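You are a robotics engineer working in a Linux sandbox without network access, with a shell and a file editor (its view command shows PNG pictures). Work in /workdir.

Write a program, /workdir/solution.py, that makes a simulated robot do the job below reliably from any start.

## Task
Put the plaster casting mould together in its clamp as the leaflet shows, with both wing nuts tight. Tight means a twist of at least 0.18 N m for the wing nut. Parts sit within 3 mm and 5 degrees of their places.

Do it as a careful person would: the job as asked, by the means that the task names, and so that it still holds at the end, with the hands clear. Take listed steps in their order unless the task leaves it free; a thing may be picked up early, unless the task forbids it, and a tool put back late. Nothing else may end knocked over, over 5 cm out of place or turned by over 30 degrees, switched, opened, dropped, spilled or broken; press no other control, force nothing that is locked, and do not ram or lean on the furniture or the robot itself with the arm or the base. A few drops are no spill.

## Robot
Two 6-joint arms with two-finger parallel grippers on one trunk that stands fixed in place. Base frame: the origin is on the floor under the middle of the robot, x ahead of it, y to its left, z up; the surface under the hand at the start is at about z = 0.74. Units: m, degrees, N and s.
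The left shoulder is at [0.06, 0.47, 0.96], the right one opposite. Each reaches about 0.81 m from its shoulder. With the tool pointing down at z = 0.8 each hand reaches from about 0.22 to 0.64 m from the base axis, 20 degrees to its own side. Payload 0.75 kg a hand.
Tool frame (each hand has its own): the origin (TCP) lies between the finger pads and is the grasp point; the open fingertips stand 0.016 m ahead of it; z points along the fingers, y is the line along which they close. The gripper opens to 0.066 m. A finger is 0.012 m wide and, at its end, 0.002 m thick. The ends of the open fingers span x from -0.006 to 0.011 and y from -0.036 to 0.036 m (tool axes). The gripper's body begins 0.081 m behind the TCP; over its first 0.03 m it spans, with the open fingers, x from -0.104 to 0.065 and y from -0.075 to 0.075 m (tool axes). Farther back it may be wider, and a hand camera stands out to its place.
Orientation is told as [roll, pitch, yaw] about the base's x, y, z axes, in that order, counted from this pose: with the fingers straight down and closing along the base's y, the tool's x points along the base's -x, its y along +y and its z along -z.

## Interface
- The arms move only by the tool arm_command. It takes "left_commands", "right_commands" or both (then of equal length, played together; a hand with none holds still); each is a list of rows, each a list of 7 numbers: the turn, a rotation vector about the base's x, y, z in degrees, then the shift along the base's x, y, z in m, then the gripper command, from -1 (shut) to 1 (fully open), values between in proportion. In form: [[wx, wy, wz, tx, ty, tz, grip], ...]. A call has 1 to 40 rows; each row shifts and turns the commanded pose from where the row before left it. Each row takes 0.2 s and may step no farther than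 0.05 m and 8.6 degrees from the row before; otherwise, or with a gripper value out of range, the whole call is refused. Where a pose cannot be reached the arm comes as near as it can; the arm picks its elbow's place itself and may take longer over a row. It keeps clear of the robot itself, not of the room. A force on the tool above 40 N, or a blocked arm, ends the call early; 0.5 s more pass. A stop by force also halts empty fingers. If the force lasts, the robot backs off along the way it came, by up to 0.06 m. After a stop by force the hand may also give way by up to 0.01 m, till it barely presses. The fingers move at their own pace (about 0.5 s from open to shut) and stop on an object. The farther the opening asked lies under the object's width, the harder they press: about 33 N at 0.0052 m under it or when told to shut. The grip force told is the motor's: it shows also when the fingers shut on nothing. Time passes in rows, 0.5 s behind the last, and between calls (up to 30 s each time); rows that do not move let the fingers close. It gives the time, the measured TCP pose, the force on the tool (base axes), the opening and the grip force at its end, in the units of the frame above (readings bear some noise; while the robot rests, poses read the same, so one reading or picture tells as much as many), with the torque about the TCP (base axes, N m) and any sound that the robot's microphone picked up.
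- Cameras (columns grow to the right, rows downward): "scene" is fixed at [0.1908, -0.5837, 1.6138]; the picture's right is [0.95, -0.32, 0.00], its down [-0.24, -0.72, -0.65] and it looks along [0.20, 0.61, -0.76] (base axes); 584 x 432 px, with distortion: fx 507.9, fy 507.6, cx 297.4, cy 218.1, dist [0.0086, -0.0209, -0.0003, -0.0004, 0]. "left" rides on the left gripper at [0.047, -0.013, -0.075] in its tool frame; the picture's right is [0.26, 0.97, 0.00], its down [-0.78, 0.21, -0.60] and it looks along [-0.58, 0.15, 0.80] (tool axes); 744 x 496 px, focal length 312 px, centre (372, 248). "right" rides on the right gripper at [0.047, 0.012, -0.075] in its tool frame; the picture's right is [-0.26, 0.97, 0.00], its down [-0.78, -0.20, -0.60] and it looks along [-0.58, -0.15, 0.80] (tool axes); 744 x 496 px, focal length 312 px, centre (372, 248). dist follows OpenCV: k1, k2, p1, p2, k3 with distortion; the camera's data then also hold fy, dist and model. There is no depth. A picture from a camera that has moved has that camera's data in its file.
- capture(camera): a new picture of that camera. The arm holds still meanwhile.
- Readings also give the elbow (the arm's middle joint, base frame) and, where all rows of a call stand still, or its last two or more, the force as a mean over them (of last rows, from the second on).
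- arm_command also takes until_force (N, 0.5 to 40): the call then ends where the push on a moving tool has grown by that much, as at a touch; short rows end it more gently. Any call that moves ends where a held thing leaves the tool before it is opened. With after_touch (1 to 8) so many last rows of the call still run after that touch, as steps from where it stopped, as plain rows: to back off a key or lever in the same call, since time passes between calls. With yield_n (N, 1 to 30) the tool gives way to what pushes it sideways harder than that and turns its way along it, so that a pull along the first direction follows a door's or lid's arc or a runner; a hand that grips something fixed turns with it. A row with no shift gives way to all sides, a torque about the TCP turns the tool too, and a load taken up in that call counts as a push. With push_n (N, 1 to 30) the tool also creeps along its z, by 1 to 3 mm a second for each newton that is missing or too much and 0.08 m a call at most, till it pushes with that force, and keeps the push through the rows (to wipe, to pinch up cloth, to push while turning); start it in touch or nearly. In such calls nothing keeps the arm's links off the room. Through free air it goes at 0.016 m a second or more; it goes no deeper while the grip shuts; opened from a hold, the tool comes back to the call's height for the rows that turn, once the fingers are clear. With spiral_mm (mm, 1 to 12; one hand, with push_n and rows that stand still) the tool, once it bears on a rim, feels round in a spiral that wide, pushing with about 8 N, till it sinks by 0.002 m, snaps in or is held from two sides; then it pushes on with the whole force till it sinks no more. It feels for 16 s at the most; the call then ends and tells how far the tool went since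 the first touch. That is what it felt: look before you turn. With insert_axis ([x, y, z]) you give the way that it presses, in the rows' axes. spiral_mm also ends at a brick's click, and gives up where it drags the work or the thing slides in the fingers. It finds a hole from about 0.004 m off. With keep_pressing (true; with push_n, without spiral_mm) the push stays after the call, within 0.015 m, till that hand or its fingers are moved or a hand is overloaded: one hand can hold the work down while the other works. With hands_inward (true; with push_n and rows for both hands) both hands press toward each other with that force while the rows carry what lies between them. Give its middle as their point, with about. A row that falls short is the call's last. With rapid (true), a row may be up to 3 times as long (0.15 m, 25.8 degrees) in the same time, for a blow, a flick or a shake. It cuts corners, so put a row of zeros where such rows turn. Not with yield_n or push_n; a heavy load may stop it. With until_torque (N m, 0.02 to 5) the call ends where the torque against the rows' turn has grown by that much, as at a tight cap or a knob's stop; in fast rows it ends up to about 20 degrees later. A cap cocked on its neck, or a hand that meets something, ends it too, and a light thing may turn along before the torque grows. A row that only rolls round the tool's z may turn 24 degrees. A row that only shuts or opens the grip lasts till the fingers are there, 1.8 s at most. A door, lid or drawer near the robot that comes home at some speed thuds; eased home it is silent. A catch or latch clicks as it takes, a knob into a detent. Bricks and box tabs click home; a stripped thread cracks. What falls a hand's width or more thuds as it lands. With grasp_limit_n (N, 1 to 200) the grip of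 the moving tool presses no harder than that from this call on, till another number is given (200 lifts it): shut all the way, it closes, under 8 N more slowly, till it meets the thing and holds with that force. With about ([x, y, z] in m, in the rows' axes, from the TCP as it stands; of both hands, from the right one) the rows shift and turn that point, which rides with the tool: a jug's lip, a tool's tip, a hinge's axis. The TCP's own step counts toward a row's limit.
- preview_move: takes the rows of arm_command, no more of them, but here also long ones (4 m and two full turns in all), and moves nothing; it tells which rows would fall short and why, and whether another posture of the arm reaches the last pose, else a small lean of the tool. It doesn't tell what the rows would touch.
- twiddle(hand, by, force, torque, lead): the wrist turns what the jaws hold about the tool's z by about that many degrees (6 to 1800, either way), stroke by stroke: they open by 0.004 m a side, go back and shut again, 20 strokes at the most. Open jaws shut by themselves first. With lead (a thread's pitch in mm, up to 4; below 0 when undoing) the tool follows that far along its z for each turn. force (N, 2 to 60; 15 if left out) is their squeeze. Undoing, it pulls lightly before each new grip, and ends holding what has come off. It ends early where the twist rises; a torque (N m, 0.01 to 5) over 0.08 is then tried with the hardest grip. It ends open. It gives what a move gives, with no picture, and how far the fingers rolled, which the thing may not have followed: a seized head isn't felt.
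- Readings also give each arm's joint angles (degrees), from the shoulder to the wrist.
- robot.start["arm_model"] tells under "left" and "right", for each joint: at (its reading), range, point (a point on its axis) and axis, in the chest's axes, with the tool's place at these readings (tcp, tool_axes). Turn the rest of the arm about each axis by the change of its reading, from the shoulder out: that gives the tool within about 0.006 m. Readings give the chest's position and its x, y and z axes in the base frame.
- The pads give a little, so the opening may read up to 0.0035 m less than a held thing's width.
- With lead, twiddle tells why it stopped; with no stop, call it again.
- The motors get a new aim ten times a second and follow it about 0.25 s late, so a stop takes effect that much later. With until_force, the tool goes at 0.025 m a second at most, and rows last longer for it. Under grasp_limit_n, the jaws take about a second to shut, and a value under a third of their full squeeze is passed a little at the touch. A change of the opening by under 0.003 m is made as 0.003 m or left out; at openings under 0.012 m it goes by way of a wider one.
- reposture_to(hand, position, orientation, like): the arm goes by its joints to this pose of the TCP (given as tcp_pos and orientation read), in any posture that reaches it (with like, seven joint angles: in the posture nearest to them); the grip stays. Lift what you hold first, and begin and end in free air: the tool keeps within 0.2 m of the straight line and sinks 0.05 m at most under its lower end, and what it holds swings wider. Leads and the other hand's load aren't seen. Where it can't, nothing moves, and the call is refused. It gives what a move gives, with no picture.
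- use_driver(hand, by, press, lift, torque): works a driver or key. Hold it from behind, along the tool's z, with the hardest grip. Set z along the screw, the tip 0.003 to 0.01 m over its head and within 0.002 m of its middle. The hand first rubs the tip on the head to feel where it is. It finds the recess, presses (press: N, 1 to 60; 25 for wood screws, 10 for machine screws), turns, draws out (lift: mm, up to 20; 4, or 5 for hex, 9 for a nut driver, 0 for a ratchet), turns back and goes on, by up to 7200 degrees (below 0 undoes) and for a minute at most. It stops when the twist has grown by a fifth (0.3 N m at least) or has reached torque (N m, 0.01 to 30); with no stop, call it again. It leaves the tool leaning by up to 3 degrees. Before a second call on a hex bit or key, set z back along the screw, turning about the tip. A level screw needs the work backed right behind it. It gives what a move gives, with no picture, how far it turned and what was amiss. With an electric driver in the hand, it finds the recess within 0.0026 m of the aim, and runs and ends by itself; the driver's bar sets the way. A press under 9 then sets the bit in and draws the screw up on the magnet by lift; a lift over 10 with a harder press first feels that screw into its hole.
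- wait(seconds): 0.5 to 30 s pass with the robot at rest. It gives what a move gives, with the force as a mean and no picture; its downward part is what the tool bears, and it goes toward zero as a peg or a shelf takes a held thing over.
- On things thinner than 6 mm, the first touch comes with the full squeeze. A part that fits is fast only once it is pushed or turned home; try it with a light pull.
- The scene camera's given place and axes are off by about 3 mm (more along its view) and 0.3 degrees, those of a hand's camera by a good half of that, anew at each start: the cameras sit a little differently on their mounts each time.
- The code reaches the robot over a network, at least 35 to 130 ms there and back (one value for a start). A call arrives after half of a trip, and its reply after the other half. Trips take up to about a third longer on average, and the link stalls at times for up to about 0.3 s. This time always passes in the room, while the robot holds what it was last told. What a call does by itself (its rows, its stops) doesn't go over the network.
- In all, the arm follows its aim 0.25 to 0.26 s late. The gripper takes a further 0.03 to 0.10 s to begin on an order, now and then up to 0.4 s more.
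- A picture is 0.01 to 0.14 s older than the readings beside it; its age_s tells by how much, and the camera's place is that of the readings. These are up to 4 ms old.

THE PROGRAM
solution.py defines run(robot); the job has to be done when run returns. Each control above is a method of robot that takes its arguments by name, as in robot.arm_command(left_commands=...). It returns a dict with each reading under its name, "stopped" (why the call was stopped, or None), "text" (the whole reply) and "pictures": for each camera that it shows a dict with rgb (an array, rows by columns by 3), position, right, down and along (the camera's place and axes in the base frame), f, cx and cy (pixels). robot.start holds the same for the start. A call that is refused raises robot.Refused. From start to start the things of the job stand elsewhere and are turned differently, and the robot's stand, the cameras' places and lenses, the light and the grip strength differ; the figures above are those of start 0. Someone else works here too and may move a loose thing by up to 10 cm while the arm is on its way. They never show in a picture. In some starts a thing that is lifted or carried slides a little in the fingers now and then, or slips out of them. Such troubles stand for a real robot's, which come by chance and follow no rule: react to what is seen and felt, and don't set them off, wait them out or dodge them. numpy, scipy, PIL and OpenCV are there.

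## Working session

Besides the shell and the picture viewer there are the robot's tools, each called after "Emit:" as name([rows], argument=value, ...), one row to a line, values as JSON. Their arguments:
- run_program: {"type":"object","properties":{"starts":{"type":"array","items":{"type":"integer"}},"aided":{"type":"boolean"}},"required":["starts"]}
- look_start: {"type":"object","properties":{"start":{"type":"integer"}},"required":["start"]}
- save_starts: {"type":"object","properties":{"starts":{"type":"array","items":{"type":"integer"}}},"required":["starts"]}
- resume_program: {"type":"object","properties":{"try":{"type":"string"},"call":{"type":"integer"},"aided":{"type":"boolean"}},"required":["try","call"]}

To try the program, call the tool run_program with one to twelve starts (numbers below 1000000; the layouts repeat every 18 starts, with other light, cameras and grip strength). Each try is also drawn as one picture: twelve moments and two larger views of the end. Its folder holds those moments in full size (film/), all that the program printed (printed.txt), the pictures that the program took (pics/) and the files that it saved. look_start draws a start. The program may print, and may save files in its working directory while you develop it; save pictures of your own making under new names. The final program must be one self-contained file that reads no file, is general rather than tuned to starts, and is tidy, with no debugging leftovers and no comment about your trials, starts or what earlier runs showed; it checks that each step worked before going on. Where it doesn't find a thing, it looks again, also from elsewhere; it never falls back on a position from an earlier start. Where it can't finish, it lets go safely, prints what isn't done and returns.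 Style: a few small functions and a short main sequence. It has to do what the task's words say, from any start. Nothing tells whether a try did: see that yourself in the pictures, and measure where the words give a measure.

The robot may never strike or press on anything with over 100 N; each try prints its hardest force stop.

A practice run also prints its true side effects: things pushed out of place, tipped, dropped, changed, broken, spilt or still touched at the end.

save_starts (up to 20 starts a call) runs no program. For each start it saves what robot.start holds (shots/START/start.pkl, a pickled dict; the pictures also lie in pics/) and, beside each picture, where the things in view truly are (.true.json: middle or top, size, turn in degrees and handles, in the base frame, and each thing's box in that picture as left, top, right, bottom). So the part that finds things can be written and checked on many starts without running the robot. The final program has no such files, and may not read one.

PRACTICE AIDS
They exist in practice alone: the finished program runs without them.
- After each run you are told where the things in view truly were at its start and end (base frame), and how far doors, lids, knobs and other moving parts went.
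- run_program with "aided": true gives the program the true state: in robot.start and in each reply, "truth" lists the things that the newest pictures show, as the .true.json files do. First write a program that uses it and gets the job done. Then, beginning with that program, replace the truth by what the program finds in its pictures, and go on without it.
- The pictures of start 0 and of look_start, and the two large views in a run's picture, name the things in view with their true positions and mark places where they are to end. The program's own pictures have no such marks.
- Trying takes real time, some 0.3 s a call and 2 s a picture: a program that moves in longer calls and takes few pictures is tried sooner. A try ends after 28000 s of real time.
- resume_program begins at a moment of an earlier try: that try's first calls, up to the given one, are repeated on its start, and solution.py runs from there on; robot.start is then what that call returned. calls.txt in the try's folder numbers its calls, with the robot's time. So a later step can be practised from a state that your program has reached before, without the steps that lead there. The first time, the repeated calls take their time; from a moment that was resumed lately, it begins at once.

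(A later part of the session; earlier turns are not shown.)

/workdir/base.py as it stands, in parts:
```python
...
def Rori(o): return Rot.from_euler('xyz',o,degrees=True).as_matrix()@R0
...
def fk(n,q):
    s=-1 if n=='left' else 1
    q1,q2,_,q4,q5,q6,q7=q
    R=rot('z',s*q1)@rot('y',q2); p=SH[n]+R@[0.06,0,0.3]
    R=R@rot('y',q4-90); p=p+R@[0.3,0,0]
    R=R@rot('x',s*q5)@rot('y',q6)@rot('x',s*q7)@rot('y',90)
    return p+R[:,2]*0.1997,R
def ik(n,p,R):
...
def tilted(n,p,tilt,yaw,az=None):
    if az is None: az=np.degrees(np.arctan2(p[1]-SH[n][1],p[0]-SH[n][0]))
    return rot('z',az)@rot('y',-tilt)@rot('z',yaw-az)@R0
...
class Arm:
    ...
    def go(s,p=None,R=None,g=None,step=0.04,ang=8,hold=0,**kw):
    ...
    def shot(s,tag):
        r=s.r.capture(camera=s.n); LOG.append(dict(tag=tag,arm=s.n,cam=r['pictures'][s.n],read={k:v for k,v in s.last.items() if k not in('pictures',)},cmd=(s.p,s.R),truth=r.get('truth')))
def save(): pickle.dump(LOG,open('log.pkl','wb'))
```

Emit:
run_program(starts=[0], aided=true)

```text
start 0: the program ran to its end; ended at 62 s after 59 calls; force stops 0; side effects: none; picture: runs/004_start0/film.png
truly, at the start (base frame, m): mould foot middle [0.335, 0.266, 0.754], turned 130.0 degrees; mould side middle [0.441, -0.287, 0.775], turned 176.0 degrees; mould side middle [0.316, -0.048, 0.775], turned -31.0 degrees; mould side middle [0.613, 0.074, 0.775], turned 25.0 degrees; mould side middle [0.619, -0.157, 0.775], turned -78.0 degrees; pouring collar middle [0.369, 0.452, 0.751], turned 80.0 degrees; clamp bar middle [0.518, 0.3, 0.746], turned 78.0 degrees; wing nut middle [0.555, -0.333, 0.75], turned -33.0 degrees; wing nut middle [0.357, -0.148, 0.75], turned 101.0 degrees
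truly, at the end (base frame, m): mould foot middle [0.295, 0.184, 0.754], turned 132.0 degrees; mould side middle [0.441, -0.287, 0.775], turned 176.0 degrees; mould side middle [0.316, -0.048, 0.775], turned -31.0 degrees; mould side middle [0.613, 0.074, 0.775], turned 25.0 degrees; mould side middle [0.619, -0.157, 0.775], turned -78.0 degrees; pouring collar middle [0.369, 0.452, 0.751], turned 80.0 degrees; clamp bar middle [0.518, 0.3, 0.746], turned 78.0 degrees; wing nut middle [0.555, -0.333, 0.75], turned -33.0 degrees; wing nut middle [0.357, -0.148, 0.75], turned 101.0 degrees; leaflet middle [0.806, -0.007, 0.873], turned -97.0 degrees
. ] None 31.9
left cmd [0.35 0.35 1.  ] err [-1.9 -2.8 -3.9] [-0.1  0.8 -0.5] F [0.2, 0.3, -2.1] w 0.0661 dq [ 0.4  0.6  0.   0.1  0.4  0.  -0.3] None 34.1
unreachable [ 0.48407429 -0.02833741  0.979002  ]
right cmd [ 0.4458 -0.0496  0.9497] err [-2.4 -4.8 -2.4] [0.2 1.5 0.3] F [-6.5, -6.9, -0.5] w 0.0661 dq [-0.6 -0.3  0.   0.8  1.8  0.5 -1.5] None 36.5
right cmd [ 0.4185 -0.0794  0.9184] err [-2.4 -2.  -6.7] [-0.3  1.9  0.6] F [4.7, 6.2, -1.9] w 0.0661 dq [-0.5  0.5  0.  -0.   4.8  1.1 -4.8] None 37.7
right cmd [ 0.44 -0.28  0.95] err [-0.9 -0.8  1.7] [0.6 0.1 0.5] F [-5.9, -3.5, -2.0] w 0.0661 dq [-0.4 -0.3  0.   0.1  0.7  0.  -1.1] None 39.9
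right cmd [ 0.461 -0.287  0.86 ] err [-0.3 -0.1  4.7] [ 0.8 -0.5  0. ] F [1.1, 1.5, 2.2] w 0.0661 dq [-0.2 -0.9  0.   0.4  0.6 -0.4 -0.6] None 41.3
right cmd [ 0.441 -0.267  0.86 ] err [-1.2 -2.9  1.8] [ 0.2  2.4 -0.7] F [0.6, 0.5, -0.1] w 0.0661 dq [-0.8  0.7  0.  -1.4  1.4  2.8 -0.8] None 44.5
right cmd [ 0.441 -0.307  0.86 ] err [-4.4 16.3 -2. ] [ -3.   -0.1 -69.7] F [6.0, 4.6, -2.1] w 0.0661 dq [   2.9    2.1    0.    -2.9   -1.6    3.2 -286.7] None 48.1
right cmd [ 0.4404 -0.2969  0.8629] err [-2.8  4.8 -4.8] [  26.2   17.3 -156.4] F [6.4, 2.9, -1.7] w 0.0661 dq [   2.    12.4    0.   -23.    -3.7   37.8 -196.3] None 48.9
right cmd [ 0.55 -0.33  0.88] err [-108.8   39.   -16.1] [  -4.    -4.6 -158.9] F [-6.8, -2.7, 0.3] w 0.0661 dq [  10.4  -12.3    0.    24.7   -2.7   -8.7 -189.4] None 49.7
right cmd [ 0.5604 -0.3246  0.785 ] err [-118.4   32.5   78.2] [  1.    6.1 144.1] F [-6.2, -1.7, 0.4] w 0.0661 dq [  10.1  -22.3    0.    23.9   -3.1    2.2 -132.7] None 50.5
right cmd [ 0.5634 -0.3384  0.78  ] err [-116.1   37.2   78.8] [  6.2   1.2 147.3] F [3.0, 1.4, 1.3] w 0.0661 dq [   7.9  -21.8    0.    23.1    2.4    2.9 -140.6] None 53.7
right cmd [ 0.5518 -0.327   0.7811] err [-115.8   32.6   73.8] [-46.9  -6.4 138.1] F [4.6, 3.0, -2.3] w 0.0661 dq [  12.3  -21.1    0.    18.2  -12.     8.4 -124.2] None 56.9
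right cmd [ 0.55 -0.3   0.95] err [-114.7   32.4   66.1] [-44.3   5.8 140.2] F [-0.5, -1.3, -3.0] w 0.0661 dq [  11.1  -15.     0.     7.8   -1.9   15.4 -136.7] None 59.1
right cmd [ 0.6  -0.1   0.93] err [-117.5   31.4   71.7] [-96.6 -63.2  90.5] F [-5.3, -5.9, -0.3] w 0.0661 dq [  12.3  -16.5    0.     9.3  -22.3   15.7 -118.2] None 60.8
right cmd [ 0.62 -0.04  0.93] err [-114.9   32.1   69.1] [-93.1 -69.1  89.8] F [-5.5, -5.8, -0.7] w 0.0661 dq [  11.1  -15.8    0.    11.5  -16.8   11.3 -124.7] None 61.8
```

```bash
cd /workdir; head -24 runs/004_start0/printed.txt | cut -c1-200; ls runs/004_start0; cat > mont.py <<'E'
import sys,pickle,cv2,numpy as np
def mont(ims,cols=2,out='/tmp/a.png',scale=1):
    ims=list(ims); 
    while len(ims)%cols: ims.append(np.zeros_like(ims[0]))
    im=np.vstack([np.hstack(ims[i:i+cols]) for i in range(0,len(ims),cols)])
    if scale!=1: im=cv2.resize(im,None,fx=scale,fy=scale,interpolation=cv2.INTER_AREA if scale<1 else cv2.INTER_CUBIC)
    cv2.imwrite(out,im)
if __name__=='__main__':
    L=pickle.load(open(sys.argv[1],'rb')); idx=[int(i) for i in sys.argv[2].split(',')]
    ims=[]
    for i in idx:
        im=L[i]['cam']['rgb'][:,:,::-1].copy(); cv2.putText(im,f"{i} {L[i]['tag']}",(5,480),0,0.6,(255,0,255),2); ims.append(im)
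    mont(ims,int(sys.argv[3]) if len(sys.argv)>3 else 2,sys.argv[4] if len(sys.argv)>4 else '/tmp/a.png')
E
python3 mont.py runs/004_start0/log.pkl 0,1,2,3,4,5 2 /tmp/a.png;python3 mont.py runs/004_start0/log.pkl 6,8,11,13,17,18 2 /tmp/b.png
```

```text
right cmd [ 0.35 -0.35  1.  ] err [-1.5  1.2  1.3] [ 0.2  0.3 -0.1] F [4.5, 1.9, 1.4] w 0.0661 dq [ 0.1 -0.   0.  -0.3  0.3  0.5  0.1] None 2.0
left cmd [0.3632 0.2057 1.0148] err [-0.1  0.   0. ] [ 0.1  0.1 -0. ] F [0.5, 0.4, 0.4] w 0.0661 dq [ 0.1  0.2  0.  -0.2  0.   0.2 -0. ] None 3.1
left cmd [0.3632 0.2057 1.0148] err [-0.1  0.   0. ] [ 0.1  0.1 -0. ] F [0.1, 0.9, 0.1] w 0.0661 dq [ 0.1  0.2  0.  -0.2  0.   0.3 -0. ] None 4.3
left cmd [0.3632 0.2057 1.0148] err [-0.1  0.   0. ] [ 0.1  0.1 -0. ] F [0.3, 0.6, -0.3] w 0.0661 dq [ 0.1  0.2  0.  -0.2  0.   0.3 -0. ] None 5.4
left cmd [0.335 0.266 0.88 ] err [-2.  -1.2  3.2] [0.  0.  0.2] F [1.8, -2.9, 0.6] w 0.0661 dq [ 0.3 -0.4  0.  -0.2 -0.   0.5  0.5] None 7.0
left cmd [0.335 0.266 0.83 ] err [-1.   0.2  6. ] [ 0.1 -1.1 -0.2] F [1.6, -0.2, 2.5] w 0.0661 dq [ 0.5 -1.2  0.   0.4 -1.   0.1  1. ] None 9.0
left cmd [0.3496 0.2552 0.8276] err [-4.6  2.9  3.3] [-0.4  0.8  0.8] F [-4.8, 4.0, 0.3] w 0.0661 dq [-0.5 -0.9  0.   0.8  0.9  0.5 -0.3] None 12.2
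left cmd [0.3112 0.2836 0.8234] err [-3.   0.6  3.7] [-0.5  0.9 -0.6] F [3.1, -4.5, -2.4] w 0.0661 dq [-0.6 -1.1  0.  -0.1  8.5  1.8 -9.2] None 14.0
left cmd [0.369 0.452 0.882] err [-5.1 -0.2  3.1] [-0.8  0.1 -0.5] F [-5.4, -1.1, 0.2] w 0.0661 dq [-0.4 -1.1  0.   0.7  1.   0.6 -1.5] None 16.4
left cmd [0.369 0.452 0.832] err [0.7 1.2 7.5] [-0.8 -0.5  0.1] F [1.0, -0.7, 1.9] w 0.0661 dq [-0.7 -1.2  0.  -0.3  1.1  1.1 -1.4] None 17.6
left cmd [0.3395 0.4537 0.8254] err [-0.2 -0.8  4. ] [-0.9  0.4 -0.4] F [4.1, -2.4, -2.3] w 0.0661 dq [-0.7 -0.9  0.  -0.5  9.   1.9 -9.7] None 19.2
left cmd [0.518 0.3   0.87 ] err [-4.5  4.7 -0.4] [-0.6  0.4  0.1] F [-8.0, 3.1, -0.4] w 0.0661 dq [-0.7 -0.7  0.   1.4  0.8 -0.4 -1. ] None 21.2
left cmd [0.518 0.3   0.82 ] err [-1.3  3.6  3.5] [-0.9 -0.2  0.2] F [1.0, -0.6, 1.5] w 0.0661 dq [-0.7 -0.9  0.   1.1  0.8 -0.6 -1. ] None 22.5
left cmd [0.4903 0.3103 0.8134] err [-4.   3.5 -4.5] [-0.2  0.9 -0.1] F [5.9, -1.2, -3.7] w 0.0661 dq [-0.6  0.3  0.   0.5  2.3 -0.  -2.7] None 24.1
left cmd [0.45 0.25 1.  ] err [ -4.3   3.6 -10.5] [ 0.3  1.2 -0.1] F [-0.2, -0.2, -2.9] w 0.0661 dq [-0.4  0.1  0.   1.5  0.7 -0.5 -0.8] None 25.9
unreachable [0.48407429 0.02833741 0.979002  ]
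left cmd [0.4458 0.0496 0.9497] err [-1.1  7.4 -3.7] [-0.2  0.9  0.1] F [-6.2, 6.3, -0.7] w 0.0661 dq [-0.7 -0.7  0.   1.8  1.2 -0.6 -1.1] None 27.9
left cmd [0.4549 0.0602 0.9379] err [-1.8  1.3  1.9] [ 0.  -0.4 -0.7] F [-0.8, 0.3, 1.4] w 0.0661 dq [-0.  -0.5  0.   0.6  0.  -0.2 -0.8] None 29.9
left cmd [0.4185 0.0794 0.9184] err [ 0.3  3.4 -9. ] [ 0.4  1.2 -0.2] F [2.8, -4.3, -2.1] w 0.0661 dq [-0.6  0.8  0.   0.2  2.9  0.2 -3. ] None 31.9
left cmd [0.35 0.35 1.  ] err [-1.9 -2.8 -3.9] [-0.1  0.8 -0.5] F [0.2, 0.3, -2.1] w 0.0661 dq [ 0.4  0.6  0.   0.1  0.4  0.  -0.3] None 34.1
unreachable [ 0.48407429 -0.02833741  0.979002  ]
right cmd [ 0.4458 -0.0496  0.9497] err [-2.4 -4.8 -2.4] [0.2 1.5 0.3] F [-6.5, -6.9, -0.5] w 0.0661 dq [-0.6 -0.3  0.   0.8  1.8  0.5 -1.5] None 36.5
right cmd [ 0.4185 -0.0794  0.9184] err [-2.4 -2.  -6.7] [-0.3  1.9  0.6] F [4.7, 6.2, -1.9] w 0.0661 dq [-0.5  0.5  0.  -0.   4.8  1.1 -4.8] None 37.7
right cmd [ 0.44 -0.28  0.95] err [-0.9 -0.8  1.7] [0.6 0.1 0.5] F [-5.9, -3.5, -2.0] w 0.0661 dq [-0.4 -0.3  0.   0.1  0.7  0.  -1.1] None 39.9
calls.txt
film
film.png
log.pkl
pics
printed.txt
solution.py
```

View /tmp/a.png

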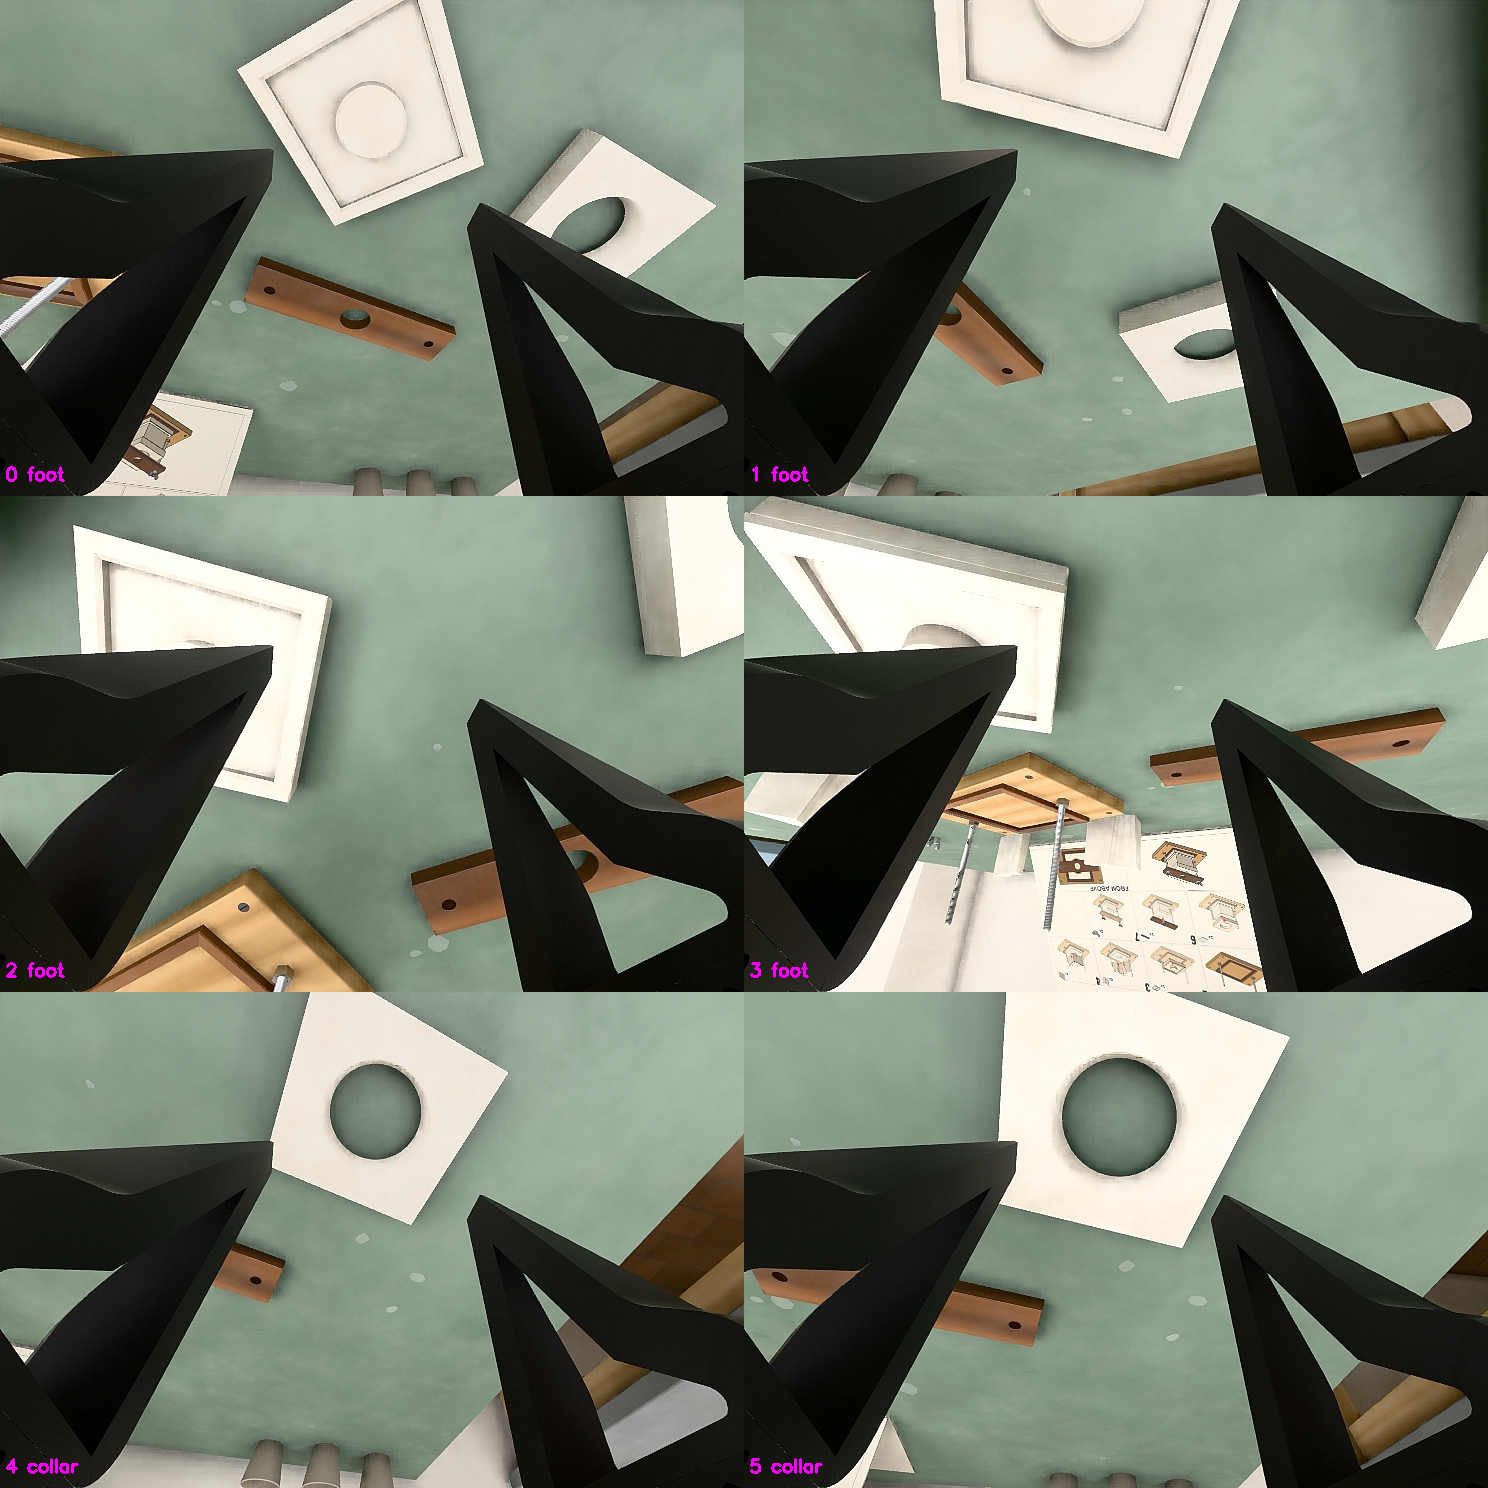

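View /tmp/b.png

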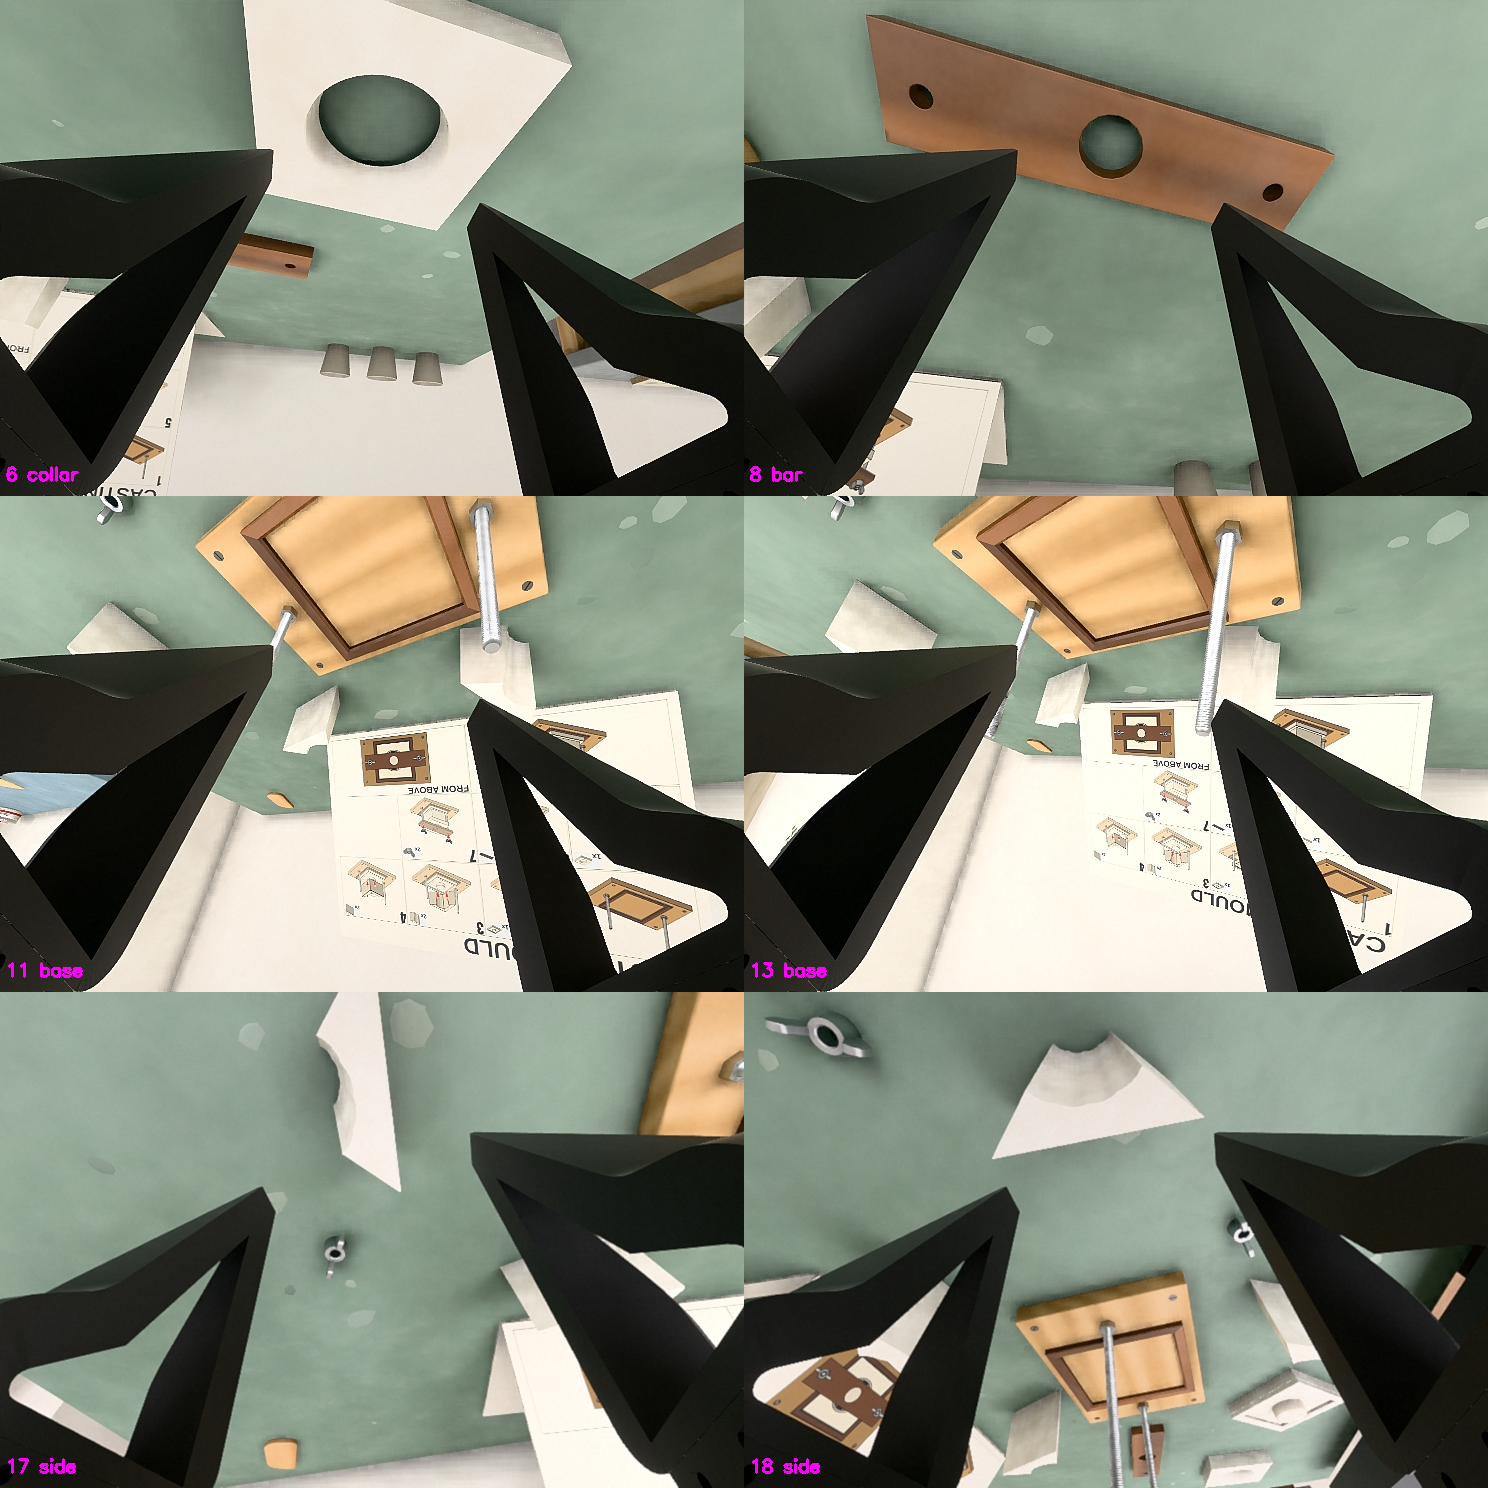

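```bash
cd /workdir; cat >> base.py <<'E'
def rows_between(n,p0,R0_,qs,g):
    rows=[]
    for q in qs:
        p,R=fk(n,q); rows.append([*map(float,Rot.from_matrix(R@R0_.T).as_rotvec(degrees=True)),*map(float,p-p0),float(g)]); p0,R0_=p,R
    return rows
def goq(s,q,g=None,hold=0,n=None,quiet=False,**kw):
    g=s.g if g is None else g
    q0=ik(s.n,s.p,s.R); q=np.array(q,float)
    k=n or 1
    while True:
        rows=rows_between(s.n,s.p,s.R,[q0+(q-q0)*(i+1)/k for i in range(k)],g); a=np.array(rows)
        if np.linalg.norm(a[:,:3],axis=1).max()<8 and np.linalg.norm(a[:,3:6],axis=1).max()<0.04: break
        k+=1
    rows+=[[0,0,0,0,0,0,g]]*hold
    while rows:
        s.last=s.r.arm_command(**{s.n+'_commands':rows[:40]},**kw); rows=rows[40:]
    s.p,s.R=fk(s.n,q); s.g=g; l=s.last
    pr=np.array(l[s.n+'_tcp_pos']); Rr=Rori(l[s.n+'_orientation'])
    s.q=ik(s.n,pr,Rr)
    if not quiet: print(s.n,'q',q.round(1),'dq',(l[s.n+'_joint angles']-q).round(2),'F',l[s.n+'_contact_force'],l[s.n+'_gripper_width'],l['stopped'],l['time_s'])
    return l
Arm.goq=goq
def goj(s,p,R,**kw):
    q=ik(s.n,np.array(p,float),R)
    if q is None or np.abs(q[[4,6]]).max()>172 or q[5]>124: print('unreachable',p,q); return
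    return s.goq(q,**kw)
Arm.goj=goj
E
cat base.py > solution.py; cat >> solution.py <<'E'
def view(A,tag,target,back,tilt,yaw,az=None,side=0.02):
    target=np.array(target); R=tilted(A.n,target,tilt,yaw,az)
    p=target-R[:,2]*back+R[:,0]*(-side)
    if A.goj(p,R,hold=1): A.shot(tag)
def run(robot):
    L=Arm(robot,'left'); R=Arm(robot,'right')
    L.goj([0.35,0.35,1.0],Rori([0,0,0]))
    R.goj([0.45,-0.3,0.95],Rori([0,0,0]))
    q0=ik('right',R.p,R.R); m=np.array([1,1,0,1,1,1,1.])
    for d in [2,2.2,2.4,2.4,2.2,2.0,1.8,1.6,1.4,1.2,1.0,0.8,0.6,0.4,0.2,0,-0.2,-0.2,0.2,0.6,1.0,1.4,1.8,2.2]:
        R.goq(q0+m*d,quiet=True); print('hyst',d,(R.last['right_joint angles']-q0).round(2),R.last['right_contact_force'],R.last['time_s'])
    r=robot.wait(seconds=10); print((r['right_joint angles']-q0).round(2))
    N=[0.555,-0.333,0.755]
    R.goj([0.55,-0.33,0.88],Rori([0,0,0]))
    for b,t,y in [(0.03,0,57),(0.025,0,-33),(0.025,30,-33),(0.025,30,57)]: view(R,'nut',N,b,t,y,side=0.0)
    R.goj([0.55,-0.33,0.88],Rori([0,0,0]))
    S=[0.441,-0.287,0.79]
    for b,t,y in [(0.07,0,90),(0.07,0,45),(0.07,0,0),(0.07,0,-45),(0.07,0,-90)]: view(R,'side',S,b,t,y,side=-0.02)
    R.goj([0.55,-0.3,0.97],Rori([0,-20,0]))
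    for p in ([0.62,-0.1,0.95],[0.63,-0.03,0.97]):
        if R.goj(p,tilted('right',p,55,10)): R.shot('leaf')
    R.goj([0.45,-0.3,1.0],Rori([0,-10,0]))
    for g in (1,0.5,0,-0.5,-1):
        R.go(g=g,hold=2); R.shot('g%s'%g)
    R.go(g=1)
    for p in ([0.62,0.1,0.97],):
        if L.goj(p,tilted('left',p,55,-10)): L.shot('leaf')
    L.goj([0.37,0.45,0.95],Rori([0,0,0]))
    for g in (1,0.5,0,-0.5,-1):
        L.go(g=g,hold=2); L.shot('g%s'%g)
    L.go(g=0.6)
    c=[t for t in robot.capture(camera='scene')['truth'] if 'collar' in t['name']][0]; print(c)
    a=np.radians(c['yaw']); u=np.array([np.cos(a),np.sin(a),0]); P=np.array(c['centre'])-u*0.041
    Rg=Rori([0,0,c['yaw']-90])
    L.goj(P+[0,0,0.06],Rg); L.shot('pre')
    L.go(P+[0,0,0.008],hold=1); L.shot('pre')
    L.go(g=-1,hold=2); L.shot('held')
    L.go(P+[0,0,0.15]); L.shot('held')
    L.goj([0.4,0.1,0.98],Rori([-60,0,0])); L.shot('held')
    R.goj([0.4,-0.06,0.95],Rori([0,-40,90])); R.shot('under')
    R.goj([0.42,-0.06,0.93],Rori([0,-55,80])); R.shot('under')
    robot.capture(camera='scene')
    save()
E
```

```text
(no output)
```

Emit:
run_program(starts=[0], aided=true)

```text
start 0: the program ran to its end; ended at 101 s after 94 calls; force stops 0; side effects: mould collar is still touched; picture: runs/005_start0/film.png
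truly, at the start (base frame, m): mould foot middle [0.335, 0.266, 0.754], turned 130.0 degrees; mould side middle [0.441, -0.287, 0.775], turned 176.0 degrees; mould side middle [0.316, -0.048, 0.775], turned -31.0 degrees; mould side middle [0.613, 0.074, 0.775], turned 25.0 degrees; mould side middle [0.619, -0.157, 0.775], turned -78.0 degrees; pouring collar middle [0.369, 0.452, 0.751], turned 80.0 degrees; clamp bar middle [0.518, 0.3, 0.746], turned 78.0 degrees; wing nut middle [0.555, -0.333, 0.75], turned -33.0 degrees; wing nut middle [0.357, -0.148, 0.75], turned 101.0 degrees
truly, at the end (base frame, m): mould foot middle [0.335, 0.266, 0.754], turned 130.0 degrees; mould side middle [0.441, -0.287, 0.775], turned 176.0 degrees; mould side middle [0.316, -0.048, 0.775], turned -31.0 degrees; mould side middle [0.613, 0.074, 0.775], turned 25.0 degrees; mould side middle [0.619, -0.157, 0.775], turned -78.0 degrees; pouring collar middle [0.396, 0.109, 0.93], turned 96.0 degrees; clamp bar middle [0.518, 0.3, 0.746], turned 78.0 degrees; wing nut middle [0.555, -0.333, 0.75], turned -33.0 degrees; wing nut middle [0.357, -0.148, 0.75], turned 101.0 degrees; leaflet middle [0.806, -0.007, 0.873], turned -97.0 degrees
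r [-1.8 -0.4  0.7] [0.5 0.6 0.2] F [2.4, 1.5, -1.0] w 0.0 dq [-0.4  0.   0.  -0.2  0.9  0.5 -0.7] None 72.8
right cmd [ 0.45 -0.3   1.  ] err [-1.8 -0.1  0.8] [0.6 0.6 0.1] F [3.9, 3.8, 0.6] w 0.0654 dq [-0.4  0.   0.  -0.2  1.   0.5 -0.7] None 74.0
left q [33.5 34.8  0.  72.1  0.  18.1 23.5] dq [-0.45  0.16  0.    0.5   2.1   0.34 -2.25] F [-7.2, 4.7, -0.4] 0.0661 None 76.9
left q [  3.7  -5.1   0.  117.5   0.   67.6   3.7] dq [-0.29  0.06  0.   -0.58  0.9   0.62 -0.29] F [5.1, -0.9, 0.1] 0.0661 None 79.9
left cmd [0.37 0.45 0.95] err [-1.3 -1.3  2.4] [-0.8  0.2  0.3] F [5.6, -2.2, -0.5] w 0.0661 dq [-0.3 -0.1  0.  -0.3  0.9  0.7 -0.4] None 81.1
left cmd [0.37 0.45 0.95] err [-1.9 -0.8  2.2] [-0.6  0.4  0.1] F [2.6, -0.3, -0.4] w 0.0502 dq [-0.3 -0.1  0.  -0.3  0.7  0.8 -0.4] None 82.9
left cmd [0.37 0.45 0.95] err [-2.  -1.1  2.2] [-0.9  0.4  0.2] F [4.2, -1.0, -0.8] w 0.0331 dq [-0.4 -0.2  0.  -0.3  1.   0.8 -0.6] None 84.3
left cmd [0.37 0.45 0.95] err [-2.7 -0.4  2.1] [-0.7  0.6  0.1] F [1.1, -0.4, -0.8] w 0.0171 dq [-0.4 -0.2  0.  -0.3  0.8  1.  -0.6] None 85.7
left cmd [0.37 0.45 0.95] err [-1.9 -0.7  2. ] [-0.7  0.3  0.1] F [2.7, -0.3, -0.4] w 0.0 dq [-0.4 -0.2  0.  -0.2  0.8  0.7 -0.6] None 87.1
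left cmd [0.37 0.45 0.95] err [-1.9 -0.2  2.2] [-0.6  0.3  0.1] F [5.2, 0.5, 0.1] w 0.0528 dq [-0.4 -0.2  0.  -0.2  0.7  0.7 -0.6] None 88.3
{'name': 'pouring collar', 'centre': [0.369, 0.452, 0.751], 'size': [0.112, 0.112, 0.022], 'yaw': 80.0, 'tilt': 0, 'foot_top_z': [0.74, 0.762]}
left q [ 10.9  11.2   0.  129.4   0.   39.4   0.9] dq [-0.44 -1.41  0.    0.18  1.1   0.73 -0.94] F [1.1, -0.2, 2.0] 0.0528 None 89.7
left cmd [0.3619 0.4116 0.759 ] err [ 1.6 -0.1  5.6] [-0.9 -0.5  0.2] F [0.9, 0.6, 2.2] w 0.0528 dq [-0.5 -1.   0.  -0.   1.5  0.5 -1.6] None 90.9
left cmd [0.3619 0.4116 0.759 ] err [ 2.1 -0.3  5.4] [-0.8 -0.7 -0. ] F [1.5, -0.8, 4.3] w 0.0258 dq [-0.4 -1.   0.   0.1  1.4  0.2 -1.7] None 92.4
left cmd [0.3619 0.4116 0.901 ] err [-6.   0.5 -6.2] [-0.5  1.6 -0.3] F [-0.8, 0.7, -6.0] w 0.0251 dq [-0.4  0.6  0.   0.6  1.   0.3 -1.2] None 93.8
left q [ 30.1  15.    0.  105.9  74.7  51.  -17.3] dq [ 0.3  -0.03  0.    0.96 -0.47 -0.68  0.56] F [-4.8, 3.0, -0.2] 0.0251 None 96.2
right q [ 39.6  21.2   0.   91.3  42.   47.7 -73.9] dq [-0.84  0.2   0.   -0.55  0.13  2.75  0.43] F [-5.7, -4.8, 1.0] 0.0654 None 99.7
right q [  36.9   22.     0.   102.7   76.9   35.1 -102.4] dq [-0.29 -0.13  0.   -0.93 -2.    2.32  1.96] F [1.9, 0.8, 2.4] 0.0654 None 100.9
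```

```bash
cd /workdir; sed -n 3,28p runs/005_start0/printed.txt | cut -c1-200; python3 -c "
import pickle
print([(i,l['tag']) for i,l in enumerate(pickle.load(open('runs/005_start0/log.pkl','rb')))])"; python3 - <<'E'
import pickle,cv2,numpy as np
from mont import mont
L=pickle.load(open('/workdir/runs/005_start0/log.pkl','rb'))
mont([L[i]['cam']['rgb'][50:300,200:560,::-1] for i in range(4)],2,'/tmp/a.png',2)
mont([l['cam']['rgb'][::-1,::-1,::-1][:330,130:630] for l in L if l['tag']=='leaf'][1:],2,'/tmp/b.png',1.9)
mont([l['cam']['rgb'][:,:,::-1] for l in L if l['tag'] in('held','under')][1:],2,'/tmp/c.png',1)
E
```

```text
hyst 2 [1.35 0.93 0.   1.97 2.4  2.4  1.15] [1.1, -0.2, 1.8] 4.1
hyst 2.2 [1.55 1.03 0.   2.47 2.6  2.1  1.45] [0.9, -0.8, 2.2] 4.8
hyst 2.4 [1.75 1.53 0.   2.47 2.9  2.5  1.55] [-0.6, -1.8, 1.4] 5.6
hyst 2.4 [1.75 1.53 0.   2.47 2.9  2.5  1.55] [-0.3, -0.8, 1.3] 6.3
hyst 2.2 [1.75 1.53 0.   2.47 2.9  2.7  1.55] [0.9, -0.8, 0.6] 7.2
hyst 2.0 [1.75 1.53 0.   2.47 2.6  2.3  1.55] [-1.7, -1.2, 0.2] 7.9
hyst 1.8 [1.75 1.53 0.   2.47 2.6  2.2  1.55] [-1.7, 0.0, -1.1] 8.7
hyst 1.6 [1.75 1.53 0.   2.47 2.3  2.   1.55] [-2.9, -1.1, -2.4] 9.4
hyst 1.4 [1.45 1.43 0.   2.07 2.3  1.9  1.15] [-2.5, 0.1, -2.3] 10.2
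hyst 1.2 [1.25 1.43 0.   1.67 2.   1.5  1.05] [0.7, 0.5, -1.7] 10.9
hyst 1.0 [0.95 1.43 0.   1.37 1.8  1.5  0.95] [-2.0, -1.0, -3.6] 11.7
hyst 0.8 [0.85 1.33 0.   1.27 1.6  1.2  0.85] [0.1, -0.1, -2.5] 12.4
hyst 0.6 [0.55 1.03 0.   1.27 1.5  0.9  0.65] [0.7, 1.4, -2.4] 13.2
hyst 0.4 [0.45 0.73 0.   1.17 1.3  0.7  0.05] [-0.4, 0.8, -3.6] 13.9
hyst 0.2 [ 0.15  0.73  0.    0.97  1.2   0.5  -0.25] [-1.0, 0.2, -3.3] 14.7
hyst 0 [-0.15  0.73  0.    0.47  1.1   0.5  -0.45] [-1.2, 0.0, -2.5] 15.4
hyst -0.2 [-0.35  0.43  0.    0.37  0.9   0.2  -0.65] [1.6, 1.6, -2.7] 16.2
hyst -0.2 [-0.35  0.23  0.    0.37  0.7   0.1  -0.75] [-0.3, 0.4, -3.0] 16.9
hyst 0.2 [-0.35  0.23  0.    0.37  0.7   0.3  -0.75] [4.7, 1.8, 0.1] 17.7
hyst 0.6 [ 0.05  0.23  0.    0.57  1.1   0.7  -0.35] [3.5, 1.6, 1.7] 18.6
hyst 1.0 [ 0.35  0.23  0.    0.97  1.5   1.2  -0.15] [1.3, -0.5, 1.3] 19.4
hyst 1.4 [0.85 0.23 0.   1.77 1.8  1.4  0.85] [1.7, 0.1, 2.4] 20.2
hyst 1.8 [1.25 0.53 0.   2.17 2.2  1.7  1.05] [2.2, -0.6, 3.1] 21.0
hyst 2.2 [1.55 0.93 0.   2.27 2.8  2.2  1.25] [0.9, 0.2, 2.0] 21.7
[1.65 1.03 0.   2.67 2.9  2.2  1.25]
right q [15.9 35.6  0.  71.8  0.  72.6 15.9] dq [-0.05 -1.56  0.    2.1   1.    0.15 -0.25] F [-8.6, -2.5, 0.7] 0.0661 None 33.6
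[(0, 'nut'), (1, 'nut'), (2, 'nut'), (3, 'nut'), (4, 'side'), (5, 'side'), (6, 'side'), (7, 'side'), (8, 'side'), (9, 'leaf'), (10, 'leaf'), (11, 'g1'), (12, 'g0.5'), (13, 'g0'), (14, 'g-0.5'), (15, 'g-1'), (16, 'leaf'), (17, 'g1'), (18, 'g0.5'), (19, 'g0'), (20, 'g-0.5'), (21, 'g-1'), (22, 'pre'), (23, 'pre'), (24, 'held'), (25, 'held'), (26, 'held'), (27, 'under'), (28, 'under')]
```

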